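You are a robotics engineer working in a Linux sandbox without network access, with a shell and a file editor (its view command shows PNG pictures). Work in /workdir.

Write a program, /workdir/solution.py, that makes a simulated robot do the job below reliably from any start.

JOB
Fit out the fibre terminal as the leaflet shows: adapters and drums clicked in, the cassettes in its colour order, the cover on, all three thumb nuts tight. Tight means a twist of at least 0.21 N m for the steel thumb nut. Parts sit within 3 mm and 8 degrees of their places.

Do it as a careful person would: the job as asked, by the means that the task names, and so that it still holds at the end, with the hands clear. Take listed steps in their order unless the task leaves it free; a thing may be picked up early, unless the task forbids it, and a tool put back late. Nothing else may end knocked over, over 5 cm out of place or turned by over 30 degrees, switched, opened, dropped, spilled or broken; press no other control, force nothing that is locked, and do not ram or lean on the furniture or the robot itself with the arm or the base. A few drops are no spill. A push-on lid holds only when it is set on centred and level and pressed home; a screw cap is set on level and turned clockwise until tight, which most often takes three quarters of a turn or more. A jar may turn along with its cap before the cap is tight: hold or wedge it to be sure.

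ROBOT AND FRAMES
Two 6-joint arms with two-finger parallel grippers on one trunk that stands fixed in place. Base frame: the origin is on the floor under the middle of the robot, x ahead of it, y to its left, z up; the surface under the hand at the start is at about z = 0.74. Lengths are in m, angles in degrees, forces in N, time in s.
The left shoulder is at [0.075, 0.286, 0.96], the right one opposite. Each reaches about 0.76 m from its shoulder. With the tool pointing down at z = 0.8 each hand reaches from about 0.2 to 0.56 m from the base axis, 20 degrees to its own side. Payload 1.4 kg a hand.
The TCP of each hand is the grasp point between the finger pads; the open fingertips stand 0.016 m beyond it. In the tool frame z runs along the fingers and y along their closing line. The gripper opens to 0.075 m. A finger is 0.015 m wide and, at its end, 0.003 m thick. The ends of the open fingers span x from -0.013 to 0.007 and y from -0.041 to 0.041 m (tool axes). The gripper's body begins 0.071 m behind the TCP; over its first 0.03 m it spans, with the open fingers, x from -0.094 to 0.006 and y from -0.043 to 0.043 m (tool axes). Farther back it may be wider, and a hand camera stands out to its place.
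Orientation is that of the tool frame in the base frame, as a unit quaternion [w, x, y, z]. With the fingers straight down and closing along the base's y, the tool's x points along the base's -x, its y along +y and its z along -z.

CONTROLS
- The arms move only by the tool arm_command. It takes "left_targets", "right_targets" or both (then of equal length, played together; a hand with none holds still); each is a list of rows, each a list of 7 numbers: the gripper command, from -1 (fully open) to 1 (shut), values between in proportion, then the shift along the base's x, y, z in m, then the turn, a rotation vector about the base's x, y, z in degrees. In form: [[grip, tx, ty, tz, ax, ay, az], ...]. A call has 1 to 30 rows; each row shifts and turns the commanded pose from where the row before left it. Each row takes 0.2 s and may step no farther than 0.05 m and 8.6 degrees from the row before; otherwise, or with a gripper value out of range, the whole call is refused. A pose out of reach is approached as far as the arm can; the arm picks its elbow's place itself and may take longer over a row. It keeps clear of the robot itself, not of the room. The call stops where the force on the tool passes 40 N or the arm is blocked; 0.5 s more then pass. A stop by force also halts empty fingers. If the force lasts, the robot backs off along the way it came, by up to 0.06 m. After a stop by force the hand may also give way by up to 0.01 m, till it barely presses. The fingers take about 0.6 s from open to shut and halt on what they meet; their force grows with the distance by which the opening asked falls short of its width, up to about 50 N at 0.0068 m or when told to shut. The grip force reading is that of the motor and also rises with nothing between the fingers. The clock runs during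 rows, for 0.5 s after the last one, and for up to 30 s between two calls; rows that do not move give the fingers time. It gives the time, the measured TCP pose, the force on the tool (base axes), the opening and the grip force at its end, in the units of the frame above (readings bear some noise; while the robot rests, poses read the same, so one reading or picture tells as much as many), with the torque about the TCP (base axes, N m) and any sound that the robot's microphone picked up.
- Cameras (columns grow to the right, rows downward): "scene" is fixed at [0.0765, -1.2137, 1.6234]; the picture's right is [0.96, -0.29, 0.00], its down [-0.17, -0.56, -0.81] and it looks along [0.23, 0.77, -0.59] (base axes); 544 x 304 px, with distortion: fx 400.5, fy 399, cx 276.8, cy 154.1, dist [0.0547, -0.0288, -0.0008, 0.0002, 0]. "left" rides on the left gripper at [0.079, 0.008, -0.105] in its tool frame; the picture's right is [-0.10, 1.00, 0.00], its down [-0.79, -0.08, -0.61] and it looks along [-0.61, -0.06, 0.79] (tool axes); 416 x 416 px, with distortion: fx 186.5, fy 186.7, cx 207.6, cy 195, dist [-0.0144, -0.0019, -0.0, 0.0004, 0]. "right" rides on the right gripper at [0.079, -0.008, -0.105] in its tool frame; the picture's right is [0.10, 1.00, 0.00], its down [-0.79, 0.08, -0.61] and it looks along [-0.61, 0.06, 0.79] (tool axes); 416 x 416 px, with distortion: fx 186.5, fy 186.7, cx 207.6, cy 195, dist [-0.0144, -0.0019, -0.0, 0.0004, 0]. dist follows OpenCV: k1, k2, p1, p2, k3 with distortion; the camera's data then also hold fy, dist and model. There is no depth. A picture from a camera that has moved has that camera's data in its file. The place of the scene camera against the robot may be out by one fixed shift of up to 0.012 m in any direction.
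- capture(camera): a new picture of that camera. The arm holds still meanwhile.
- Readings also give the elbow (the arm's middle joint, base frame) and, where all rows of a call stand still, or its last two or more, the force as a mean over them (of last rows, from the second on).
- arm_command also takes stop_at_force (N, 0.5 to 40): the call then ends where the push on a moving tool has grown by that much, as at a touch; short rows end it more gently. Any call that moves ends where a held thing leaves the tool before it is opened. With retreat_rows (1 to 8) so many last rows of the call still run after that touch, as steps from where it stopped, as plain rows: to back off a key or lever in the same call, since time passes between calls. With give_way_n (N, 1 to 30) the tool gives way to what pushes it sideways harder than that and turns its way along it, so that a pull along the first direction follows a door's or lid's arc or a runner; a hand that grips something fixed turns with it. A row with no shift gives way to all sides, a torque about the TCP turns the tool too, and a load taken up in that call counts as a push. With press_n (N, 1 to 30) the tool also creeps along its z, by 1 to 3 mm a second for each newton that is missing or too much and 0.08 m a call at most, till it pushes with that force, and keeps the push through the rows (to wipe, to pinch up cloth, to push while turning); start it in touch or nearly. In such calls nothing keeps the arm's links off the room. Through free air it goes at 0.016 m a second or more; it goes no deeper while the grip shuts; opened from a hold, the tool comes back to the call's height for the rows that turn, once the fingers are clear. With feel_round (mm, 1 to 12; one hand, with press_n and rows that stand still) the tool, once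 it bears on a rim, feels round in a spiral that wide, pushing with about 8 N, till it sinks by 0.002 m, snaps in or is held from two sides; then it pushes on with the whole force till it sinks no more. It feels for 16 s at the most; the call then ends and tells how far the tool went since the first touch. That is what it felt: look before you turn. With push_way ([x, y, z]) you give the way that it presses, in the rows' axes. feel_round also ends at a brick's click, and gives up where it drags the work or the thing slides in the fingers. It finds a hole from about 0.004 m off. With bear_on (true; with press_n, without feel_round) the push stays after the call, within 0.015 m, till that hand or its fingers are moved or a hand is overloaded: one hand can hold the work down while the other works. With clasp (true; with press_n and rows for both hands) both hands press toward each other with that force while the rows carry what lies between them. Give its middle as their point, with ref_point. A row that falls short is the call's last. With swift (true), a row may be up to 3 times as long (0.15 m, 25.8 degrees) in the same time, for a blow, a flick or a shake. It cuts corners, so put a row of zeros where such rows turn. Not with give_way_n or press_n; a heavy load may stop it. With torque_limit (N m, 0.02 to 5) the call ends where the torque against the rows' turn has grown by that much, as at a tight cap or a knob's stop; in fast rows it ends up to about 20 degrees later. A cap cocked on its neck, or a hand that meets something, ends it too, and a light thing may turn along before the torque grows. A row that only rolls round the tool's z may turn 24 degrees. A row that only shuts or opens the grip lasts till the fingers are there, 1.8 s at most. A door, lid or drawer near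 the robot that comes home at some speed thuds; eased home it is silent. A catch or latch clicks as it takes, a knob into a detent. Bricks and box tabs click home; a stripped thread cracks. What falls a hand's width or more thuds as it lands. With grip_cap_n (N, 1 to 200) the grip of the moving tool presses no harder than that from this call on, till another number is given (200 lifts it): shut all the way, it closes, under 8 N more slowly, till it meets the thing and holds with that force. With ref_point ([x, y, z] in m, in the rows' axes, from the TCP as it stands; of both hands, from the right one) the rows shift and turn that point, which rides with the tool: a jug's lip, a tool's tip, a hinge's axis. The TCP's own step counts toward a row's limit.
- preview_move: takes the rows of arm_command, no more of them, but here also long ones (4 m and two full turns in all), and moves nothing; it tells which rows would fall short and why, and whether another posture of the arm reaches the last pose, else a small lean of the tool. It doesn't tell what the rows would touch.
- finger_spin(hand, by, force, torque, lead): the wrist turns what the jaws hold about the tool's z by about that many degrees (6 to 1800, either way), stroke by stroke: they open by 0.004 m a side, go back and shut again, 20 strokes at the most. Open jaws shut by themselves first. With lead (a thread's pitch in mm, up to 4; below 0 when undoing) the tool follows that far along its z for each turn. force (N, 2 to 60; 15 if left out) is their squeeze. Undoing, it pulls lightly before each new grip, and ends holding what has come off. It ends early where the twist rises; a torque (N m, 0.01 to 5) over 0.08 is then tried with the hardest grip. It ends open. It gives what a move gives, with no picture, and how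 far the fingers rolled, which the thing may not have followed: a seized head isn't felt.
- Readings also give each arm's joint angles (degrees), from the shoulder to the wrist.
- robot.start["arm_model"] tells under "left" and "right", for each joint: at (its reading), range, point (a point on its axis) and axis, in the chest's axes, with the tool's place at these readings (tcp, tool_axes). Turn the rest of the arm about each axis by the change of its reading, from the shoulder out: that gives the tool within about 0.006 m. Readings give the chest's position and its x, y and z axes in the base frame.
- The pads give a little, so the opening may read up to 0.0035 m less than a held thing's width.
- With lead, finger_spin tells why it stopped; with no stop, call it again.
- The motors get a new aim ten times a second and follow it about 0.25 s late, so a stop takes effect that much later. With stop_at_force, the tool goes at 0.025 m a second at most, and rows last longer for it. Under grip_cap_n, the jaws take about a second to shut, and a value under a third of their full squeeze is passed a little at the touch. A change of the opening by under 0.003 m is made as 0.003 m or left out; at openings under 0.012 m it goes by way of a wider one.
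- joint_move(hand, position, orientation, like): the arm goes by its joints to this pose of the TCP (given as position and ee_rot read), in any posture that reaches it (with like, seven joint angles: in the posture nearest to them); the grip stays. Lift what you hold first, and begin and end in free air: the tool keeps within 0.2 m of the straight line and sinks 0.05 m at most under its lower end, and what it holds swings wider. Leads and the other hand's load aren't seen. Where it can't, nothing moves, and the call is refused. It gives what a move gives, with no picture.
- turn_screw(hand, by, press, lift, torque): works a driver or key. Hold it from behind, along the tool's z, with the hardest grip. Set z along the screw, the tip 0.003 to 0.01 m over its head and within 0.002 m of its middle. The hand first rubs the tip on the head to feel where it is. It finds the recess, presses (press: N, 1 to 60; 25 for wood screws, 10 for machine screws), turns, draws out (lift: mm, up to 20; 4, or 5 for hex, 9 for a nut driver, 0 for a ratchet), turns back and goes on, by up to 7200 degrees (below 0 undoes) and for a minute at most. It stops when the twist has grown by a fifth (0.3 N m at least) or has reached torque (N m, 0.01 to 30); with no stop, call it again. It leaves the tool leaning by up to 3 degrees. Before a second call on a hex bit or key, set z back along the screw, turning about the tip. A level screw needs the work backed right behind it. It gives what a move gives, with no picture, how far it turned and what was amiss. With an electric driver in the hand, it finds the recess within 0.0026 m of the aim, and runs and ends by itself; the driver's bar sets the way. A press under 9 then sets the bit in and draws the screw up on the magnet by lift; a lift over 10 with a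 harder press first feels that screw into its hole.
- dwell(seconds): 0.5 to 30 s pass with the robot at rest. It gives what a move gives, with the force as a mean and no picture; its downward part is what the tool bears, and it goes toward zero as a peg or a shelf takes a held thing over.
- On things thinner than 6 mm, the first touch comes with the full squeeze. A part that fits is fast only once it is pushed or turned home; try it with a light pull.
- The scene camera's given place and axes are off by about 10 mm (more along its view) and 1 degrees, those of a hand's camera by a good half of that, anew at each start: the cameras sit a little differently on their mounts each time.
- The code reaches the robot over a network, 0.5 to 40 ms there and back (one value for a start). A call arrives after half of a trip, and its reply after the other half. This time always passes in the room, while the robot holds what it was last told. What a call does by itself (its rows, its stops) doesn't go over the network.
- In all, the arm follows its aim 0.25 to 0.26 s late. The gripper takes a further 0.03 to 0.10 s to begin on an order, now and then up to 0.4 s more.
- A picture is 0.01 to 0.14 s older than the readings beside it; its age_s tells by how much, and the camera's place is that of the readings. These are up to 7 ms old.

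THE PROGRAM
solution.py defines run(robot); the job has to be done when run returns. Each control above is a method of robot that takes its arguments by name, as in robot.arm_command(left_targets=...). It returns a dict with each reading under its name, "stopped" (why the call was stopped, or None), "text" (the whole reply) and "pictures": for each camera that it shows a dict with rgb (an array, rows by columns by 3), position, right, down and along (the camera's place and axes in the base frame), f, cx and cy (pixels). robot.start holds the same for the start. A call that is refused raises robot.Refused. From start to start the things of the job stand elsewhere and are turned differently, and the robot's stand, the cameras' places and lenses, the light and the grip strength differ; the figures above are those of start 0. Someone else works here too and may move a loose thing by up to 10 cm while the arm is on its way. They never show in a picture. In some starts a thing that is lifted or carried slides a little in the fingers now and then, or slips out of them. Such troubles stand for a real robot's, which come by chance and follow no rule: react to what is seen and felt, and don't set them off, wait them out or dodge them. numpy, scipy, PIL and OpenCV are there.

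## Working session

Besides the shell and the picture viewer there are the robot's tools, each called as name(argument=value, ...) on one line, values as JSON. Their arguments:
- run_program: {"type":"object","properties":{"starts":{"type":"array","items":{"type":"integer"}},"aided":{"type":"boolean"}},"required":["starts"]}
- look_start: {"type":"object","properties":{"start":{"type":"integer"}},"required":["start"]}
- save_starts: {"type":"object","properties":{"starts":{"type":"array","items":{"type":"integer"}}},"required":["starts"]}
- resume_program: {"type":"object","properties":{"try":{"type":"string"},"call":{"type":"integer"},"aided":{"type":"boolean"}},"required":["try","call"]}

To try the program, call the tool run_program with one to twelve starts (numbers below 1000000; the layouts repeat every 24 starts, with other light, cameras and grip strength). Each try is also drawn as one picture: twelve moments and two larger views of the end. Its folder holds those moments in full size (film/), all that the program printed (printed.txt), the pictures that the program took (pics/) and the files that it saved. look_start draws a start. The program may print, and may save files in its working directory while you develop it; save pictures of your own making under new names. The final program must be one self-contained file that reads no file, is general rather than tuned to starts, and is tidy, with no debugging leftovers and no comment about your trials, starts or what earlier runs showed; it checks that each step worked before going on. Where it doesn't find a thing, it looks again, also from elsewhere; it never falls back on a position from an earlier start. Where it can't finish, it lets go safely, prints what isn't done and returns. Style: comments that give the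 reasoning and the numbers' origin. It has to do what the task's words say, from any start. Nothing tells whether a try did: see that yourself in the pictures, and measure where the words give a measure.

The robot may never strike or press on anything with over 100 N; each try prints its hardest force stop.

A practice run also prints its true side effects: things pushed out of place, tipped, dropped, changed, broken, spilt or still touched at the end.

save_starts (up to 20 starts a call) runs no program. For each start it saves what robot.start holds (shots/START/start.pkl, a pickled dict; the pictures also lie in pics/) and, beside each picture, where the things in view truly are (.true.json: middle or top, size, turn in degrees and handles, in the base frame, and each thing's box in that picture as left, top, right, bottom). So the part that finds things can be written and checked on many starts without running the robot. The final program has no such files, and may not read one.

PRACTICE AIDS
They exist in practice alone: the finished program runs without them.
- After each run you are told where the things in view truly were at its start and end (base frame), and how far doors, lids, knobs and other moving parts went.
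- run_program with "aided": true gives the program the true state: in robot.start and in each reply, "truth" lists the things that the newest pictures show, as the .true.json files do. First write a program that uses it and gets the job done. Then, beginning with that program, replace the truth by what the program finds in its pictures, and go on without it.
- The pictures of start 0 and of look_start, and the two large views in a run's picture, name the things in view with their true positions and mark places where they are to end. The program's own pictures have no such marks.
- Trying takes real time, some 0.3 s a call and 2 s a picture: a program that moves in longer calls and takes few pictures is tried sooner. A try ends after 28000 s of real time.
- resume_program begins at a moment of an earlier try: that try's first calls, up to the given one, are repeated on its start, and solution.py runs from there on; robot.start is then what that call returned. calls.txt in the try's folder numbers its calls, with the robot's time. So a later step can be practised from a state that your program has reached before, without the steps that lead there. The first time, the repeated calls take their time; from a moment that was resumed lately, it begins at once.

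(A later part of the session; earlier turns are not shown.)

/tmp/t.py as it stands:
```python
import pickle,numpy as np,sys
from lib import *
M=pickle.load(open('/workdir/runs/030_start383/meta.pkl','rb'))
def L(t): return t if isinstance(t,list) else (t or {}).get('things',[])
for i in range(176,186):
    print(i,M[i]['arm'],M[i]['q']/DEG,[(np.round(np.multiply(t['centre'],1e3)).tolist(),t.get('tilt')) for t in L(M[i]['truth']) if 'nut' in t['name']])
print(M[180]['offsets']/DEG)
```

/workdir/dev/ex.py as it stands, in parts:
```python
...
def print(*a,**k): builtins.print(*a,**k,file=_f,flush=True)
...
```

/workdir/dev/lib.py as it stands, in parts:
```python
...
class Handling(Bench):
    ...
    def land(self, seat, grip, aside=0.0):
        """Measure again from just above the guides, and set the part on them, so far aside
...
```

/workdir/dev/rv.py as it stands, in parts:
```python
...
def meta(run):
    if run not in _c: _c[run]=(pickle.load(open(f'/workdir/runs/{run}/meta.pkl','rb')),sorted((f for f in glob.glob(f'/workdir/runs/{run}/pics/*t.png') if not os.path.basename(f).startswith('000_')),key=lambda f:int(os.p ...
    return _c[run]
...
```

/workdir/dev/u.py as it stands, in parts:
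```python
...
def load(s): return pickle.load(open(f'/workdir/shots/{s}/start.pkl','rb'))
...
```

```bash
cd /workdir/dev; export OMP_NUM_THREADS=1; PYTHONPATH=.:$PYTHONPATH python /tmp/t.py; ./lg 030_start383 150 1380 'PLAN (place|rake|stage)|TROUBLE' | cut -c1-130 | head -50; grep -E "pulled" ../runs/030_start*/log.txt | sed -E 's/ +/ /g; s/.*start//; s/log.txt//' | cut -c1-110
```

```text
176 left [-24.   62.4  39.1  66.9 -13.2 -56. ] []
177 left [-23.8  66.3  38.7  63.8 -13.2 -56.1] []
178 left [-22.5  64.6  39.9  62.9  13.5  55.2] []
179 left [-23.4  65.7  40.5  62.9 -12.4 -55.7] []
180 left [-23.1  65.9  39.6  63.4  12.4  55.2] []
181 left [-23.4  62.6  38.3  65.4 -11.4 -47.7] []
182 left [-21.3  51.6  52.7  59.3   8.8  33.2] []
183 left [-19.6  51.4  52.1  65.6  -3.  -83.3] []
184 left [-26.7  51.3  53.   65.3   4.   88.5] []
185 left [-14.8  50.6  61.8  49.6   7.2  26.2] []
[ 1.2  0.6  0.   2.8 -0.6 -2.5]
[445s c310 p64] PLAN place [584 105 -88 0 0] -> [552 45 -118 0 0] 3008.36 6399
[445s c310 p64] PLAN rake cover right [643 -178 -87 0 0] [-14 -42.8 0] 170 -0.18
[477s c323 p66] PLAN rake cover left [629 -213 -84 0 0] [-6.2 44.6 0] 130 1.98
[518s c340 p68] PLAN stage grommet right 8 [477 -164 45 0 0] -> [418 -100 0 0 0] 0.43
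[550s c368 p73] PLAN stage grommet right 8 [488 -242 -67 0 0] -> [393 -250 68 0 0] 0.84
[564s c375 p75] TROUBLE the grommet is not where it was
[569s c379 p76] PLAN place [584 105 -88 0 0] -> [552 45 -118 0 0] 2695.08 6399
[569s c379 p76] PLAN stage splitter left 8 [523 313 -74 0 0] -> [468 550 23 0 0] 1.76
[609s c405 p81] PLAN rake grommet left [721 141 64 0 0] [-12.8 43.1 0] 138 3.21
[643s c424 p85] PLAN stage thumb nut right 8 [518 -349 0 0 0] -> [518 -425 0 0 0] 2.65
[692s c451 p90] PLAN rake cover right [626 -207 95 0 0] [-39.2 -22 0] 170 -0.96
[718s c464 p92] PLAN place [584 107 -88 0 0] -> [584 -13 -98 0 0] 2625.01 4254
[718s c464 p92] PLAN rake cover right [592 -221 -83 0 0] [-16.5 -41.9 0] 170 0.29
[751s c476 p94] PLAN stage cover right 28 [579 -258 -80 0 0] -> [618 -300 -23 0 0] 14.21
[829s c538 p105] PLAN rake grommet left [712 149 -117 -6 0] [-113.2 73.6 0] 138 -1.79
[866s c557 p109] PLAN rake grommet left [712 150 -112 -6 0] [-113.3 73.5 0] 138 -1.78
[923s c575 p113] PLAN stage grommet left 42 [696 157 -119 0 0] -> [518 300 -113 0 0] 12.92
[968s c599 p118] PLAN stage splitter left 35 [468 550 22 0 0] -> [468 -125 -23 0 0] 19.28
[1053s c660 p130] PLAN place [551 46 -118 0 0] -> [567 26 -38 0 0] 284.5 6316
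[1087s c680 p133] PLAN rake blue cassette left [581 444 -72 0 0] [-96.2 94.7 0] 170 -1.46
[1158s c728 p142] PLAN rake orange cassette left [776 305 -73 0 0] [-69.4 57.3 0] 130 0.82
[1186s c741 p144] PLAN rake green cassette left [629 322 73 0 0] [-106.6 82.8 0] 170 -2.92
[1214s c754 p146] PLAN rake orange cassette left [713 365 -70 0 0] [-121.7 -58.5 0] 146 -2.73
[1366s c857 p163] PLAN rake brown cassette left [602 613 -61 0 0] [-117 -67.4 0] 154 -3.67
362/:[988s c725 p138] pulled [ 1.1 -4.2 10.3 -0.7 -0. 0.5] [-0.2 0. -0.9] [ 25.8 -16. 6.9]
362/:[1722s c1228 p217] pulled [-1.2 0.3 7. -0.2 1.4 1.5] [-3. -2.3 -5.2] [0.6 1.5 6.3]
362/:[2096s c1401 p244] pulled [ 1.9 -0.6 24.4 -0.3 2.2 0.6] [-1.4 0.2 -1. ] [10.2 -2.4 3.6]
362/:[2119s c1415 p246] pulled [ 10.4 -17.6 19.8 -0.7 1.5 3.9] [ 0.6 0.1 -1.5] [ 55. -14.2 15. ]
362/:[2143s c1429 p248] pulled [ 1.4 -14.6 16.5 0.2 1. 0.2] [ 1.7 -1. -0.5] [ 45.4 -12.1 11.4]
362/:[2166s c1443 p250] pulled [ 3.9 -16.8 11.4 -0.8 0.8 -0.1] [ 0.6 -0.4 -1.1] [ 7.7 -1.8 4.1]
362/:[2189s c1457 p252] pulled [ 1.1 -13.1 20.7 -0.1 2.2 0.8] [ 1.1 0.1 -0.6] [-24.9 6.9 -4.6]
362/:[2213s c1471 p254] pulled [ 6.4 -12.3 14. -0.2 2. -0.2] [ 3.2 0.1 -1. ] [16.4 -3.2 6.7]
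362/:[2270s c1517 p262] pulled [ 1.3 -2.6 21.8 0.6 0.6 -0.4] [-1.9 0.4 -0.3] [37.4 -9.5 8.6]
362/:[2292s c1531 p264] pulled [ 3.7 -0.9 23. 1. 1.1 -0.4] [-1.7 0.8 -0.6] [35.3 -9.3 8.8]
362/:[2314s c1545 p266] pulled [-1. 0.7 6.9 -0.2 1.6 -0.1] [ 3.2 -0.4 -3.5] [19.6 -5.4 9.4]
363/:[1081s c749 p144] pulled [ 1.9 -2.2 16.1 -1.1 0.7 0.2] [-2.6 0.5 -0.6] [ 34. -14.2 7.2]
363/:[1102s c764 p146] pulled [ 2.5 -2.6 13.4 -1.5 0.6 0.1] [ 2.4 -1.9 -0.4] [22.8 -9.7 6. ]
363/:[1120s c776 p148] pulled [-0.7 0.1 5.8 -0.8 -0.2 -0.5] [-3.7 0.9 -3.6] [ 26.2 -11.3 7.9]
363/:[1790s c1212 p221] pulled [-0.7 -1.1 6.1 1.3 0.3 0.8] [ 0.3 0.6 -6.3] [ 6.3 -3.2 7.5]
363/:[2209s c1368 p246] pulled [-1. 0.9 6.9 0.1 -0.8 1.1] [-3.4 -1.6 -6.7] [8.5 3.7 7. ]
364/:[905s c682 p128] pulled [ 1. -0.3 4.1 -0.1 -1.3 -0.1] [-2.6 1.7 -3.3] [17.3 -8.7 6.3]
364/:[1610s c1140 p205] pulled [ 0.3 0.3 5.5 -0.7 -0.1 0.3] [-1.7 -0.7 -5.4] [-21.7 -10.1 1.3]
364/:[1997s c1307 p231] pulled [ 1.7 -0. 10.5 -0.7 1.7 0.5] [-1.8 0.1 -5.3] [-4. 1.9 5.6]
366/:[1118s c800 p146] pulled [-0.8 -1.6 16.7 -0.5 0.2 0.2] [ 1.6 -1.9 -0.2] [ 5.4 -2.9 2. ]
366/:[1138s c814 p148] pulled [-0.1 -0.2 5.7 -0.1 0.9 -0.2] [-1. 0. -5.1] [ 40. -19.5 11.3]
369/:[1002s c718 p139] pulled [ 0.2 0.1 5.4 0.1 0.4 -0.1] [-0.3 -1.2 -5.3] [4.3 2.2 5.6]
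370/:[986s c700 p133] pulled [-1.1 -0.2 6.7 -0.1 0.9 0.5] [-0.1 -1.5 -4.3] [-23.2 -18.7 -0.6]
370/:[1816s c1282 p231] pulled [-0.4 -1. 5.1 -0.3 0.5 0.2] [-2.1 -1.5 -6.7] [-7.2 -6. 5.6]
370/:[2143s c1412 p252] pulled [-2.7 0.6 6.3 -0.2 0.5 0.4] [ 1.1 0.3 -4.7] [-3.8 -1.4 3.7]
372/:[1080s c769 p147] pulled [ 0.6 0. 5.1 -0.3 1.3 -0. ] [-3.2 0.6 -4.8] [55.4 -3.6 12.1]
372/:[1953s c1387 p251] pulled [-0.4 -0.6 22.2 -0.5 0.4 -0.2] [-2.5 -1.8 -0.6] [12.1 6.6 3.6]
372/:[1980s c1401 p253] pulled [-0.3 1. 7.5 -0.1 1.2 1.2] [-3.9 -1.3 -5.6] [14.6 6.4 7.8]
372/:[2370s c1567 p280] pulled [ 1.5 -0.4 6.9 -0.1 1.5 0.2] [-6.7 1.5 -6.7] [10.6 -2.2 6.5]
374/:[1096s c789 p140] pulled [-0.4 -0.7 6.7 -0.3 0.2 0.5] [-1.4 0.2 -2.9] [-30.7 13.6 -0.6]
374/:[2000s c1395 p238] pulled [-0.4 0.2 6.6 -0.4 -0.8 0.4] [-2.5 -2.3 -7.2] [2.9 0.4 5.9]
374/:[2455s c1611 p275] pulled [-0. 0.4 8.8 -0.6 1.3 0.2] [-2.8 1.6 -6.5] [10.1 -3.3 7. ]
378/:[800s c607 p120] pulled [ 0.2 -0.2 6.3 -0.1 -0.8 0.2] [-5.2 -3.1 -4.5] [23.2 12.7 6.6]
378/:[1606s c1156 p214] pulled [-1.1 -0.1 7.1 0.8 -1.2 1. ] [ 0.1 1.6 -6. ] [-0.3 -0.6 7.9]
378/:[2136s c1409 p260] pulled [ 2.6 0.6 16.7 -0.2 1.2 -0.6] [-1.9 -1.4 -0.6] [3.3 2.3 2.2]
378/:[2164s c1423 p262] pulled [-0.3 -0.2 7.8 0.3 0.5 0.4] [-3.1 -1.6 -6.6] [20.5 15.7 9.3]
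379/:[902s c667 p131] pulled [ 0.6 -0.2 4.8 -0.4 -0.2 -0. ] [-2.1 0.4 -4.2] [-10.8 5.1 2.3]
379/:[1541s c1078 p199] pulled [ 0.2 -0.9 6.5 0.6 0.8 0.2] [-3. 1.7 -6. ] [ 4.3 -2.1 6. ]
379/:[1891s c1206 p220] pulled [-2.3 -2.2 11.8 -0.9 -1.5 0. ] [ 0.1 -1.4 -1.2] [11. 6.4 3.9]
379/:[1915s c1220 p222] pulled [ 0.2 -0.2 17. -0.6 -1.2 0.7] [ 0.9 -0.1 -0.8] [5. 2.2 1.5]
379/:[1941s c1235 p224] pulled [-0.7 -0.1 16.6 -0.7 -1. 0.8] [-0.9 -0.1 -0.5] [5.7 2.7 1.6]
379/:[1968s c1249 p226] pulled [ 2.3 0.4 16.9 -0.7 -0.2 1.1] [-1.3 -0.7 0.8] [9.6 5.3 2.4]
379/:[1993s c1263 p228] pulled [-1.9 -1.1 15.5 -0.6 -0.8 0.8] [ 0.4 -0.4 -2.3] [17.5 8. 4.7]
379/:[2020s c1277 p230] pulled [ 2.7 -4.7 14.2 -1.4 -1.1 0.3] [ 0.4 -0.7 -1. ] [21.8 11.3 5.4]
379/:[2076s c1322 p238] pulled [ 3.2 1.5 18.1 -0.9 -1.6 -0.3] [-0.9 -0.6 -1.4] [23.2 14.8 5.5]
379/:[2100s c1336 p240] pulled [-3.1 3.1 21.4 -0.9 -0.7 0.3] [-1.3 1.3 -0.7] [19.7 13.4 5.6]
379/:[2124s c1349 p242] pulled [-2. 2.8 21. -0.6 -0.9 0.1] [-0.3 -1.2 -1.4] [18.6 12.5 4.2]
379/:[2148s c1363 p244] pulled [ 0.4 3.1 22. -0.6 -0.8 -0. ] [ 1.3 0.1 -0.2] [18.1 13. 3.8]
379/:[2172s c1376 p246] pulled [-2.4 0.3 7.7 -1.7 0.8 0.2] [-2.7 -1. -5.2] [32. 20.9 11. ]
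380/:[977s c700 p136] pulled [-0.5 -0.3 5.9 -0. -0.1 0.2] [-1.1 0.2 -3.8] [11.6 -6.3 6.3]
380/:[1602s c1124 p205] pulled [-1.6 0.7 6. 0.9 0.3 1.2] [-3.9 -1.2 -6.6] [13. 4.7 7.3]
380/:[1962s c1285 p231] pulled [ 4.3 -2.7 20.6 -1.1 1.3 0.8] [-1.5 0.5 -1.5] [-3.1 0.9 2.3]
380/:[1988s c1299 p233] pulled [ 3.3 0.4 5.5 -0.7 -0.7 0.2] [-0.3 -0.3 -7.2] [-2.8 0.8 7.2]
383/:[1487s c945 p178] pulled [ 0.3 -1. 20.8 -0.1 0.3 0.5] [-3. 0.1 -1.2] [ 57.6 -20.4 11.7]
383/:[1516s c967 p180] pulled [-0.9 -6. 8.9 -0.9 0.6 0.1] [ 4.9 -1.9 -0.2] [ 95. -34.5 18.7]
```

```bash
cd /workdir/dev; export OMP_NUM_THREADS=1; cat > /tmp/t.py <<'E'
import pickle,numpy as np,re,glob,collections
DEG=np.pi/180
rows=[]
for d in sorted(glob.glob('/workdir/runs/02[456]_*')+glob.glob('/workdir/runs/030_*')):
    try: M=pickle.load(open(d+'/meta.pkl','rb'))
    except Exception as e: continue
    cur=None
    for l in open(d+'/log.txt'):
        m=re.match(r'\[(\d+)s c(\d+) p(\d+)\] (.*)',l)
        if not m: continue
        t,c,p,s=int(m[1]),int(m[2]),int(m[3]),m[4]
        if s.startswith('PLAN') :
            if cur and cur['n']: rows.append(cur)
            cur=None
            if s.startswith('PLAN fit'):
                w=s.split(); cur=dict(run=d[-12:],t=t,name=' '.join(w[2:-4]),tilt=int(w[-3]),cost=float(w[-1]),n=0,q=None,bad='')
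        elif cur and s.startswith('landed') and p<len(M):
            cur['n']+=1; cur['q']=M[p]['q']/DEG if cur['q'] is None else cur['q']
        elif cur and s.startswith('TROUBLE'): cur['bad']=s[8:50]
    if cur and cur['n']: rows.append(cur)
def cls(n): return 'nut' if 'nut' in n else 'adapter' if 'adapter' in n else 'other'
for k in('nut','adapter','other'):
    print(k)
    for a,b in((0,42),(42,46),(46,50),(50,55),(55,62),(62,75),(75,95),(95,180)):
        R=[r for r in rows if cls(r['name'])==k and a<=r['q'][2]<b]
        if R: print('  q3',a,b,len(R),'landings %.2f'%np.mean([r['n'] for r in R]),'bad',sum(bool(r['bad']) for r in R),'cost %.1f'%np.mean([r['cost'] for r in R]))
for r in rows:
    if cls(r['name'])=='nut' and (r['n']>2 or r['bad']): print(r['run'],r['t'],r['name'],r['tilt'],r['cost'],r['n'],r['q'].round()[1:4],r['bad'])
E
python /tmp/t.py
```

```text
nut
  q3 0 42 8 landings 1.75 bad 2 cost 6.3
  q3 42 46 10 landings 1.30 bad 0 cost 4.9
  q3 46 50 13 landings 1.62 bad 1 cost 4.6
  q3 50 55 13 landings 1.54 bad 1 cost 3.9
  q3 55 62 24 landings 1.50 bad 2 cost 3.6
  q3 62 75 32 landings 1.34 bad 4 cost 3.0
  q3 75 95 17 landings 1.71 bad 2 cost 2.6
  q3 95 180 2 landings 1.00 bad 0 cost 2.4
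adapter
  q3 0 42 5 landings 1.20 bad 0 cost 3.6
  q3 42 46 15 landings 1.40 bad 0 cost 3.5
  q3 46 50 22 landings 1.23 bad 0 cost 3.0
  q3 50 55 41 landings 1.37 bad 0 cost 2.2
  q3 55 62 46 landings 1.28 bad 0 cost 1.4
  q3 62 75 40 landings 1.00 bad 0 cost 0.7
  q3 75 95 40 landings 1.30 bad 1 cost 1.0
  q3 95 180 27 landings 2.26 bad 6 cost 1.1
other
  q3 0 42 35 landings 1.14 bad 3 cost 4.6
  q3 42 46 36 landings 1.17 bad 1 cost 4.2
  q3 46 50 58 landings 1.10 bad 1 cost 3.4
  q3 50 55 91 landings 1.40 bad 3 cost 3.2
  q3 55 62 86 landings 1.29 bad 2 cost 2.5
  q3 62 75 72 landings 1.12 bad 2 cost 1.8
  q3 75 95 91 landings 1.21 bad 3 cost 1.5
  q3 95 180 46 landings 1.11 bad 1 cost 0.7
024_start301 1050 stack nut 16 5.95 3 [66. 40. 66.] 
024_start301 2459 right cover nut 16 4.85 3 [58. 49. 62.] 
024_start305 2183 right cover nut 8 3.64 3 [55. 54. 57.] 
024_start308 2266 left cover nut 8 2.68 3 [39. 85. 50.] the housing is not where it was
025_start316 2148 left cover nut 8 2.43 3 [45. 73. 53.] 
025_start316 2614 right cover nut 8 2.79 2 [50. 65. 57.] the housing is not where it was
025_start316 2706 right cover nut 16 3.43 3 [42. 79. 44.] 
025_start319 1284 stack nut 16 4.42 3 [59. 55. 53.] 
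025_start320 1966 right cover nut 8 2.45 3 [35. 90. 44.] 
025_start321 2129 right cover nut 8 4.18 1 [58. 49. 64.] the housing is not where it was
025_start323 1694 left cover nut 16 4.88 3 [58. 49. 60.] 
026_start325 1166 stack nut 16 5.82 2 [68. 36. 70.] the left arm: it did not get to its place
026_start325 2246 left cover nut 16 3.29 1 [50. 65. 51.] the housing is not where it was
026_start342 2511 left cover nut 16 4.79 5 [56. 54. 63.] the thumb nut is not to be seen
026_start348 1961 right cover nut 16 4.04 1 [51. 63. 46.] the thumb nut is not on its stud
026_start348 2139 right cover nut 16 4.23 2 [50. 61. 47.] the thumb nut is not to be seen
030_start362 2046 left cover nut 16 3.59 6 [52. 61. 53.] the left cover nut does not take its threa
030_start362 2228 left cover nut 16 8.6 3 [58. 49. 63.] 
030_start363 1041 stack nut 16 3.95 3 [57. 57. 49.] 
030_start374 2305 left cover nut 8 2.65 1 [44. 75. 56.] the housing is not where it was
030_start379 1844 right cover nut 8 2.43 6 [48. 67. 55.] the right cover nut does not take its thre
030_start379 2038 right cover nut 16 3.41 5 [42. 78. 43.] 
030_start383 1443 stack nut 16 5.86 2 [66. 39. 64.] the thumb nut is not between the jaws
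```

```bash
cd /workdir/dev; export OMP_NUM_THREADS=1; ./lg 030_start362 2040 2170 'PLAN|stroke|landed|turned|pulled|grip|housing' | cut -c1-130; W=150 ./cl 030_start362 1409 1418;  ./lg 030_start379 1844 2030 'PLAN|stroke|landed|turned|pulled|grip' | cut -c1-130; cat > /tmp/t.py <<'E'
import pickle,numpy as np,sys
from lib import *
for r,rng in(('362',range(243,249)),('379',range(219,225))):
  M=pickle.load(open(f'/workdir/runs/030_start{r}/meta.pkl','rb'))
  for i in rng: print(i,M[i]['arm'],M[i]['q']/DEG)
  print(M[i]['offsets']/DEG)
E
PYTHONPATH=.:$PYTHONPATH python /tmp/t.py
```

```text
[2040s c1357 p237] grip thumb nut 27.0 [-0.2 0 0.2 0.1 0.3 0] 0.98 0.98 => [0 0 0 0 0 0]
[2046s c1364 p238] PLAN fit left cover nut left 16 0.83 3.59
[2069s c1383 p241] grip thumb nut 26.6 [-5 0.2 1.2 0 2 0.1] 0.94 0.94 => [-2.3 0 -0.6 0 0.2 0]
[2069s c1383 p241] stroke [172.5 -15] 75.0 16
[2074s c1386 p242] grip thumb nut 26.6 [-0.4 0.1 0.2 0 0.1 0] 0.97 0.97 => [0 0 0 0 0 0]
[2074s c1386 p242] housing [-0.6 -0.2 -0.6 -0.5 0.1 -0.3] 0.64
[2081s c1392 p243] grip thumb nut 26.6 [0.3 0.1 -0.2 0 -0.1 0] 0.96 0.96 => [0 0 0 0 0 0]
[2081s c1392 p243] housing [-0.6 0 0.6 0.2 0.3 0.3] 0.6
[2081s c1392 p243] housing [-0.6 0 0.6 0.2 0.3 0.3] 0.6
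[2088s c1396 p243] landed [-1.9 1.5 5.1 0.5 1.1 0.1] depth 7.6
[2094s c1398 p243] turned [1.1 -0.1 4.4 -0.6 -0.2 0.3]
[2096s c1401 p244] grip thumb nut 26.6 [-4.8 0 2.5 0.1 7.8 0] 0.75 0.81 => [-0.1 -0.1 -0.3 0 0.7 0]
[2096s c1401 p244] housing [1.4 -0.8 0.9 -0.8 -1.6 -0.3] 0.65
[2096s c1401 p244] pulled [1.9 -0.6 24.4 -0.3 2.2 0.6] [-1.4 0.2 -1] [10.2 -2.4 3.6]
[2104s c1406 p245] grip thumb nut 26.6 [-5.4 0 3.7 0.1 6.1 0] 0.78 0.9 => [-0.1 -0.1 0 0 0.5 0]
[2104s c1406 p245] housing [0.1 -0.5 -1.6 0.7 1.4 0] 0.61
[2110s c1410 p245] landed [-0.3 -0.1 6.3 0.2 0.7 -0.1] depth 7.6
[2117s c1412 p245] turned [1.8 -2.6 0.5 -1.7 0.1 0.3]
[2119s c1415 p246] grip thumb nut 26.3 [-3.1 0.1 1 0 -1.8 0] 0.9 0.89 => [-0.1 0 -0.4 0 -0.2 0]
[2119s c1415 p246] housing [-1.5 -8 -0.7 -0.2 -1.2 -3.3] 0.38
[2119s c1415 p246] housing [-1 9.7 1.2 -0.7 -1.6 -3.6] 0.69
[2119s c1415 p246] pulled [10.4 -17.6 19.8 -0.7 1.5 3.9] [0.6 0.1 -1.5] [55 -14.2 15]
[2129s c1420 p247] grip thumb nut 26.3 [-2.5 0.1 1.2 -0.1 -2.2 0] 0.96 0.96 => [-0.1 0 -0.2 0 -0.2 0]
[2129s c1420 p247] housing [-0.7 0.2 -0.9 0.7 1.6 0.2] 0.64
[2134s c1423 p247] landed [-1.9 0.1 3.6 0.2 0.5 0.1] depth 7.6
[2141s c1425 p247] turned [-3.3 -5.5 3 0.9 0.7 0.4]
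[2143s c1429 p248] grip thumb nut 26.3 [-2.9 0.1 1.7 0 -1.7 0] 0.91 0.91 => [-0.1 0 -0.1 0 -0.1 0]
[2143s c1429 p248] housing [1.4 -1 1.1 -0.6 -0.8 -0.2] 0.74
[2143s c1429 p248] pulled [1.4 -14.6 16.5 0.2 1 0.2] [1.7 -1 -0.5] [45.4 -12.1 11.4]
[2152s c1434 p249] grip thumb nut 26.3 [-2.6 0.1 1.7 -0.1 -1.6 0] 0.98 0.98 => [0 0 -0.1 0 -0.1 0]
[2152s c1434 p249] housing [-2.1 0.8 -1.1 0.6 0.8 0.2] 0.66
[2157s c1438 p249] landed [-0.3 0.2 3.9 0.3 0.9 0] depth 7.6
[2164s c1440 p249] turned [0.8 -6.8 3.1 0.4 0.5 0.3]
[2166s c1443 p250] grip thumb nut 26.3 [-2.9 0.1 2 0 -1.4 0] 0.93 0.94 => [0 0 0 0 -0.1 0]
[2166s c1443 p250] housing [-0.5 0 1.3 -0.6 -0.7 0.1] 0.74
[2166s c1443 p250] pulled [3.9 -16.8 11.4 -0.8 0.8 -0.1] [0.6 -0.4 -1.1] [7.7 -1.8 4.1]
1409 2109.1 arm l 2 g1.00 [0.7 -0.1 -6.1] [0 0 0] > [532.9 150.6 95.6] [4.1 -2.1 -0.5] [0.01 0.07 -0.02] 26.6 55.0 
1410 2110.1 arm l 2 g1.00 [-4.6 1.5 -7.6] [0.4 1.3 0] > [531.9 151.6 92.8] [-1.7 0.4 0.1] [0.02 -0.02 0.0] 26.6 54.6 
1411 2113.3 arm l 13 g1.00 [-2.3 0.7 -3.8] [0.1 0.7 0.2] > [527.7 152.8 85.1] [-6.5 3.1 -0.7] [0.0 -0.08 0.03] 26.3 55.1 
1412 2117.0 arm l 16 g1.00 [9 -0.9 0.1] [-3.3 6 -113.1] > [535.4 150.6 86.7] [-5.2 1.3 -1.0] [0.02 -0.08 0.01] 26.3 55.3 
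1413 2117.7 arm l 1 g1.00 [3.9 -1.6 28] [-0.6 -1.4 0] > [536.1 150.7 104.9] [3.2 -1.0 -1.6] [-0.01 -0.01 0.03] 26.3 55.0 
1416 2126.3 arm l 16 g1.00 [12.7 1.7 -2] [0.3 -1.3 109.7] > [552 153.8 111.4] [7.2 -1.6 -0.8] [0.02 0.06 -0.05] 26.3 55.6 
1417 2127.1 arm l 1 g1.00 [-1.8 -0.4 -8] [0 0.2 0] > [550 153.2 102.5] [4.8 -0.3 0.1] [-0.01 0.06 -0.02] 26.3 55.0 
1418 2127.8 arm l 1 g1.00 [-0.8 -0.3 -3.3] [0 0 0] > [549.3 152.5 98.9] [1.4 -0.1 0.5] [0.0 0.04 -0.03] 26.3 54.9 
[1844s c1170 p214] PLAN fit right cover nut right 8 0.05 2.43
[1866s c1189 p217] grip thumb nut 26.2 [5.9 0 -2 0 3 0] 0.91 0.5 => [3.1 -0.2 0.5 0 0.4 0]
[1866s c1189 p217] stroke [225 15] 120.0 8
[1870s c1192 p218] grip thumb nut 26.2 [0.2 0.1 -0.2 0 -0.3 0] 0.94 0.95 => [0 0 0 0 0 0]
[1877s c1198 p219] grip thumb nut 26.2 [0.3 0.1 -0.2 0 -0.3 0.1] 0.93 0.94 => [0 0 0 0 0 0]
[1882s c1201 p219] landed [0 -0.1 6.8 -0.2 -0.1 0.2] depth 7.6
[1889s c1203 p219] turned [-0.2 -0.2 6.8 -0.3 0.3 1]
[1891s c1206 p220] grip thumb nut 26.2 [0.5 0.1 -2.3 -0.1 -7.2 0.1] 0.85 0.86 => [-0.2 0 -0.5 0 -0.6 0]
[1891s c1206 p220] pulled [-2.3 -2.2 11.8 -0.9 -1.5 0] [0.1 -1.4 -1.2] [11 6.4 3.9]
[1900s c1210 p221] grip thumb nut 26.2 [0 0.2 -1 0 -5.5 0.1] 0.86 0.86 => [-0.1 0 -0.3 0 -0.5 0]
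[1906s c1214 p221] landed [0.8 0.5 7.9 -0.3 -0.3 0.3] depth 7.6
[1912s c1216 p221] turned [-0.3 -3.2 7.7 -0.9 -0.4 1]
[1915s c1220 p222] grip thumb nut 26.2 [0.6 0.1 -1.2 -0.1 -5.8 0.1] 0.89 0.87 => [-0.1 0 -0.2 0 -0.5 0]
[1915s c1220 p222] pulled [0.2 -0.2 17 -0.6 -1.2 0.7] [0.9 -0.1 -0.8] [5 2.2 1.5]
[1926s c1225 p223] grip thumb nut 26.2 [0.6 0.2 -2.9 0 -4 0.1] 0.81 0.82 => [-0.2 0 -0.7 0 -0.4 0]
[1931s c1229 p223] landed [-1 -0.1 8.7 0 0.1 0.2] depth 7.6
[1938s c1231 p223] turned [-0.9 -3.2 8.3 -1.1 -0.1 1.2]
[1941s c1235 p224] grip thumb nut 26.2 [1.4 0.1 -2.9 0 -5.1 0.1] 0.8 0.8 => [-0.2 0 -0.5 0 -0.4 0]
[1941s c1235 p224] pulled [-0.7 -0.1 16.6 -0.7 -1 0.8] [-0.9 -0.1 -0.5] [5.7 2.7 1.6]
[1952s c1240 p225] grip thumb nut 26.2 [1.2 0.2 -2 0 -3.2 0.1] 0.82 0.83 => [-0.1 0 -0.2 0 -0.3 0]
[1959s c1244 p225] landed [2.8 1.2 7.6 -0.1 -0.3 0.2] depth 7.6
[1966s c1246 p225] turned [2.8 -2.5 7.6 -0.7 -0.2 1]
[1968s c1249 p226] grip thumb nut 26.2 [1.8 0.1 -2.4 0 -4 0.1] 0.77 0.77 => [-0.1 0 -0.2 0 -0.4 0]
[1968s c1249 p226] pulled [2.3 0.4 16.9 -0.7 -0.2 1.1] [-1.3 -0.7 0.8] [9.6 5.3 2.4]
[1979s c1254 p227] grip thumb nut 26.2 [1.1 0.1 -1.3 0 -2.1 0.1] 0.87 0.88 => [0 0 -0.1 0 -0.2 0]
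[1984s c1258 p227] landed [-2.5 -0.2 7.3 -0.1 0 0.3] depth 7.6
[1991s c1260 p227] turned [-2.4 -0.8 7.1 -0.3 0.2 0.6]
[1993s c1263 p228] grip thumb nut 26.2 [1.6 0.3 -3.1 0.1 -5.3 0.2] 0.69 0.72 => [-0.1 0 -0.4 0 -0.5 0]
[1993s c1263 p228] pulled [-1.9 -1.1 15.5 -0.6 -0.8 0.8] [0.4 -0.4 -2.3] [17.5 8 4.7]
[2004s c1268 p229] grip thumb nut 26.0 [0.9 0.2 -4.1 0 -3.5 0.1] 0.55 0.68 => [-0.3 0 -0.9 0 -0.3 0]
[2010s c1271 p229] landed [3 -1.4 10.3 -0.2 -0.4 -0.1] depth 7.6
[2017s c1273 p229] turned [5 -2.3 10.1 -0.7 -0.2 0.7]
[2020s c1277 p230] grip thumb nut 26.0 [1.7 0.2 -3.7 0 -3.8 0.1] 0.7 0.69 => [-0.2 0 -0.6 0 -0.3 0]
[2020s c1277 p230] pulled [2.7 -4.7 14.2 -1.4 -1.1 0.3] [0.4 -0.7 -1] [21.8 11.3 5.4]
243 left [-18.6  52.4  60.9  52.7  -7.6 -15.7]
244 left [-17.7  62.7  37.9  81.9  13.4  96.9]
245 left [-17.8  52.4  59.7  53.7  -6.  -15.1]
246 left [-17.5  62.8  38.7  81.6  14.6  97.4]
247 left [-17.5  56.2  53.1  55.7  -5.1 -11.3]
248 left [-17.   63.7  37.3  82.5  13.8 101.7]
[-0.3  0.3 -0.2 -0.4  2.6 -2.8]
219 right [29.2 48.3 66.6 54.7 -2.8 -8.3]
220 right [ 27.   47.6  68.   64.4   6.4 101.5]
221 right [28.9 48.5 66.2 55.2 -3.6 -9. ]
222 right [ 26.5  47.3  67.3  64.9   5.5 100.7]
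223 right [29.2 49.8 63.8 57.5 -3.  -8.4]
224 right [ 25.9  47.4  67.1  65.    4.5 100.2]
[ 0.1  0.3  0.3  2.2  1.6 -2. ]
```

```bash
cd /workdir/dev; export OMP_NUM_THREADS=1; grep -h "truly thumb" ../runs/02[4-9]*/log.txt ../runs/030*/log.txt | wc -l; cat > /tmp/t.py <<'E'
import pickle,numpy as np,re,glob,collections
def nums(s): return np.array([float(x) for x in re.findall(r'-?\d+\.?\d*(?:e-?\d+)?',s)])
# per thread attempt: grip change before landing, after pull; success
out=[]
for d in sorted(glob.glob('/workdir/runs/02[56]_*')+glob.glob('/workdir/runs/030_*')):
    last=None;k=0;acc=np.zeros(6)
    for l in open(d+'/log.txt'):
        m=re.match(r'\[(\d+)s c(\d+) p(\d+)\] (.*)',l)
        if not m: continue
        s=m[4]
        if s.startswith('took thumb'): k=0;acc=None
        if s.startswith('PLAN fit'): w=s.split(); name=w[2]; tilt=w[-3]
        if s.startswith('grip thumb'):
            v=nums(s)
            if acc is None: acc=np.zeros(6); last=np.zeros(6); first=v[1:7]
            else: last=v[1:7]+acc; acc=acc+v[-6:]
        if s.startswith('landed'): land=nums(s); before=last
        if s.startswith('turned'): turned=nums(s)
        if s.startswith('pulled'):
            v=nums(s); ok=v[8]<-2.6
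            out.append((k,ok,before[4],last[4],land[2]-land[6],turned[2]-land[6],int(tilt),name=='stack',first[0],first[4],np.hypot(*turned[:2]),v[2]-land[6],v[8])); k+=1
A=np.array(out,float); np.set_printoptions(precision=1,suppress=True,linewidth=160)
for k in range(6): R=A[A[:,0]==k]; print(k,len(R),R[:,1].mean().round(2))
for a,b in((0,1),(1,2),(2,4),(4,20)):
    R=A[(abs(A[:,2])>=a)&(abs(A[:,2])<b)]; print('pitch before',a,b,len(R),R[:,1].mean().round(2))
for t in(-8,0,8,16,22):
  for st in (0,1):
    R=A[(A[:,6]==t)&(A[:,0]==0)&(A[:,7]==st)]
    if len(R): print('tilt',t,'stack',st,len(R),R[:,1].mean().round(2))
print('first attempts: ok, pitch after, land z, turned z, fresh x, fresh pitch, pulled z, Fz')
R=A[A[:,0]==0]
for ok in(1,0): S=R[R[:,1]==ok]; print(ok,len(S),'\n',np.percentile(S[:,[3,4,5,8,9,10,11,12]],[0,10,50,90,100],axis=0))
print(R[R[:,1]==0][:,[3,4,5,6,7,8,9,10,11,12]])
E
python /tmp/t.py
```

```text
2
0 92 0.67
1 27 0.48
2 11 0.64
3 4 0.0
4 4 0.25
5 2 0.0
pitch before 0 1 78 0.68
pitch before 1 2 17 0.59
pitch before 2 4 18 0.56
pitch before 4 20 27 0.37
tilt 8 stack 0 31 0.68
tilt 8 stack 1 11 0.91
tilt 16 stack 0 26 0.62
tilt 16 stack 1 24 0.62
first attempts: ok, pitch after, land z, turned z, fresh x, fresh pitch, pulled z, Fz
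1 62 
 [[-5.6 -4.2 -4.6 -4.8  0.3  0.2 -3.4 -7.4]
 [-2.2 -3.  -3.9 -1.7  1.   0.4 -2.5 -6.7]
 [-0.2 -2.1 -2.6  0.6  1.9  0.9 -1.8 -5.2]
 [ 0.8 -0.3 -1.5  2.8  2.4  2.1 -0.6 -3.6]
 [ 1.9  1.5  0.1  3.2  3.4  3.6  2.9 -2.9]]
0 30 
 [[-8.7 -2.7 -3.2 -5.  -7.   0.3  2.8 -2.5]
 [-7.2 -1.4 -2.  -1.6 -4.9  0.8  5.1 -1.7]
 [-1.9 -0.1 -0.4  1.8  1.6  1.8  9.3 -0.9]
 [ 4.   1.7  0.9  6.3  2.8  3.9 14.8 -0.3]
 [10.9  9.6  9.3  8.2  3.2  8.5 16.8  3.7]]
[[-4.4  1.   0.6  8.   0.  -0.2  1.   1.2  5.1 -1.7]
 [-1.1  1.6  0.8  8.   0.   7.   2.8  1.8  8.6 -1.6]
 [-1.9  0.7  0.7 16.   0.   2.9  2.2  0.8 12.  -0.3]
 [ 1.1 -0.1 -0.6 16.   1.   6.2 -7.   3.8 13.2 -1. ]
 [-5.  -0.7 -0.3 16.   1.   1.8  1.4  2.4 15.5 -1.1]
 [10.9 -2.7 -3.  16.   1.  -3.7  1.3  8.5 14.7 -0.7]
 [-7.9 -0.2 -0.1  8.   0.   3.7  2.2  1.6  7.9 -0.5]
 [-6.7  0.4  0.3  8.   0.   4.   2.   1.1  6.5 -1.2]
 [ 0.2 -0.2 -2.1 16.   1.   7.  -4.8  1.3  8.1 -0.6]
 [-8.7 -1.  -1.4 16.   0.   1.8  2.4  1.2 15.6 -0.4]
 [-0.4  1.2  0.5 16.   1.   3.3 -6.2  4.   9.4 -0.9]
 [-2.9  0.6  0.6 16.   1.   4.3  0.   2.1  4.7 -2.5]
 [ 3.7  3.9  3.4 16.   0.   5.4 -4.1  2.2  8.1 -1.1]
 [-1.8  2.5  1.8  8.   0.   1.8  3.2  2.6 11.2 -1.1]
 [-2.4 -0.1 -0.7 16.   0.  -2.6  1.6  3.8  8.5 -0.3]
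 [-5.1  0.  -0.5  8.   0.   1.   2.3  0.6  5.6 -1.9]
 [-0.5  1.  -1.5 16.   0.   2.5  2.   2.7 10.9  0.1]
 [-2.9 -1.6 -1.6  8.   0.   1.8  0.9  1.1  9.3 -2.1]
 [ 1.4  9.6  9.3 16.   0.   0.1  2.1  1.1 12.3  3.7]
 [ 2.2 -1.3 -1.1  8.   1.   2.1  2.8  1.7  2.8 -0.9]
 [ 7.8 -2.5 -3.2 16.   0.  -5.   2.   1.1 16.8 -1. ]
 [ 0.8  0.8  0.7 16.   0.   1.9  1.6  3.6 14.2 -0.3]
 [ 2.6  0.2  0.1 16.   1.   1.6  0.2  3.9  8.6 -0.6]
 [-4.4 -0.2  0.1 16.   1.   0.7  1.2  2.5  9.2 -0.2]
 [-7.  -1.2 -2.  16.   0.  -0.9  2.3  0.3 14.6 -0.6]
 [-6.8  0.9 -0.2  8.   0.   1.   1.8  1.1  9.1 -0.6]
 [-7.2 -0.8 -0.8  8.   0.   5.9  3.   0.3  4.2 -1.2]
 [ 2.2 -0.3 -0.9 16.   0.   8.2 -6.1  3.5 10.5 -1.4]
 [ 6.3 -1.4 -1.7  8.   0.  -1.5  1.5  3.  13.  -1.5]
 [-7.7 -0.3 -0.9 16.   1.   0.9  1.5  1.9 13.3 -1.2]]
```

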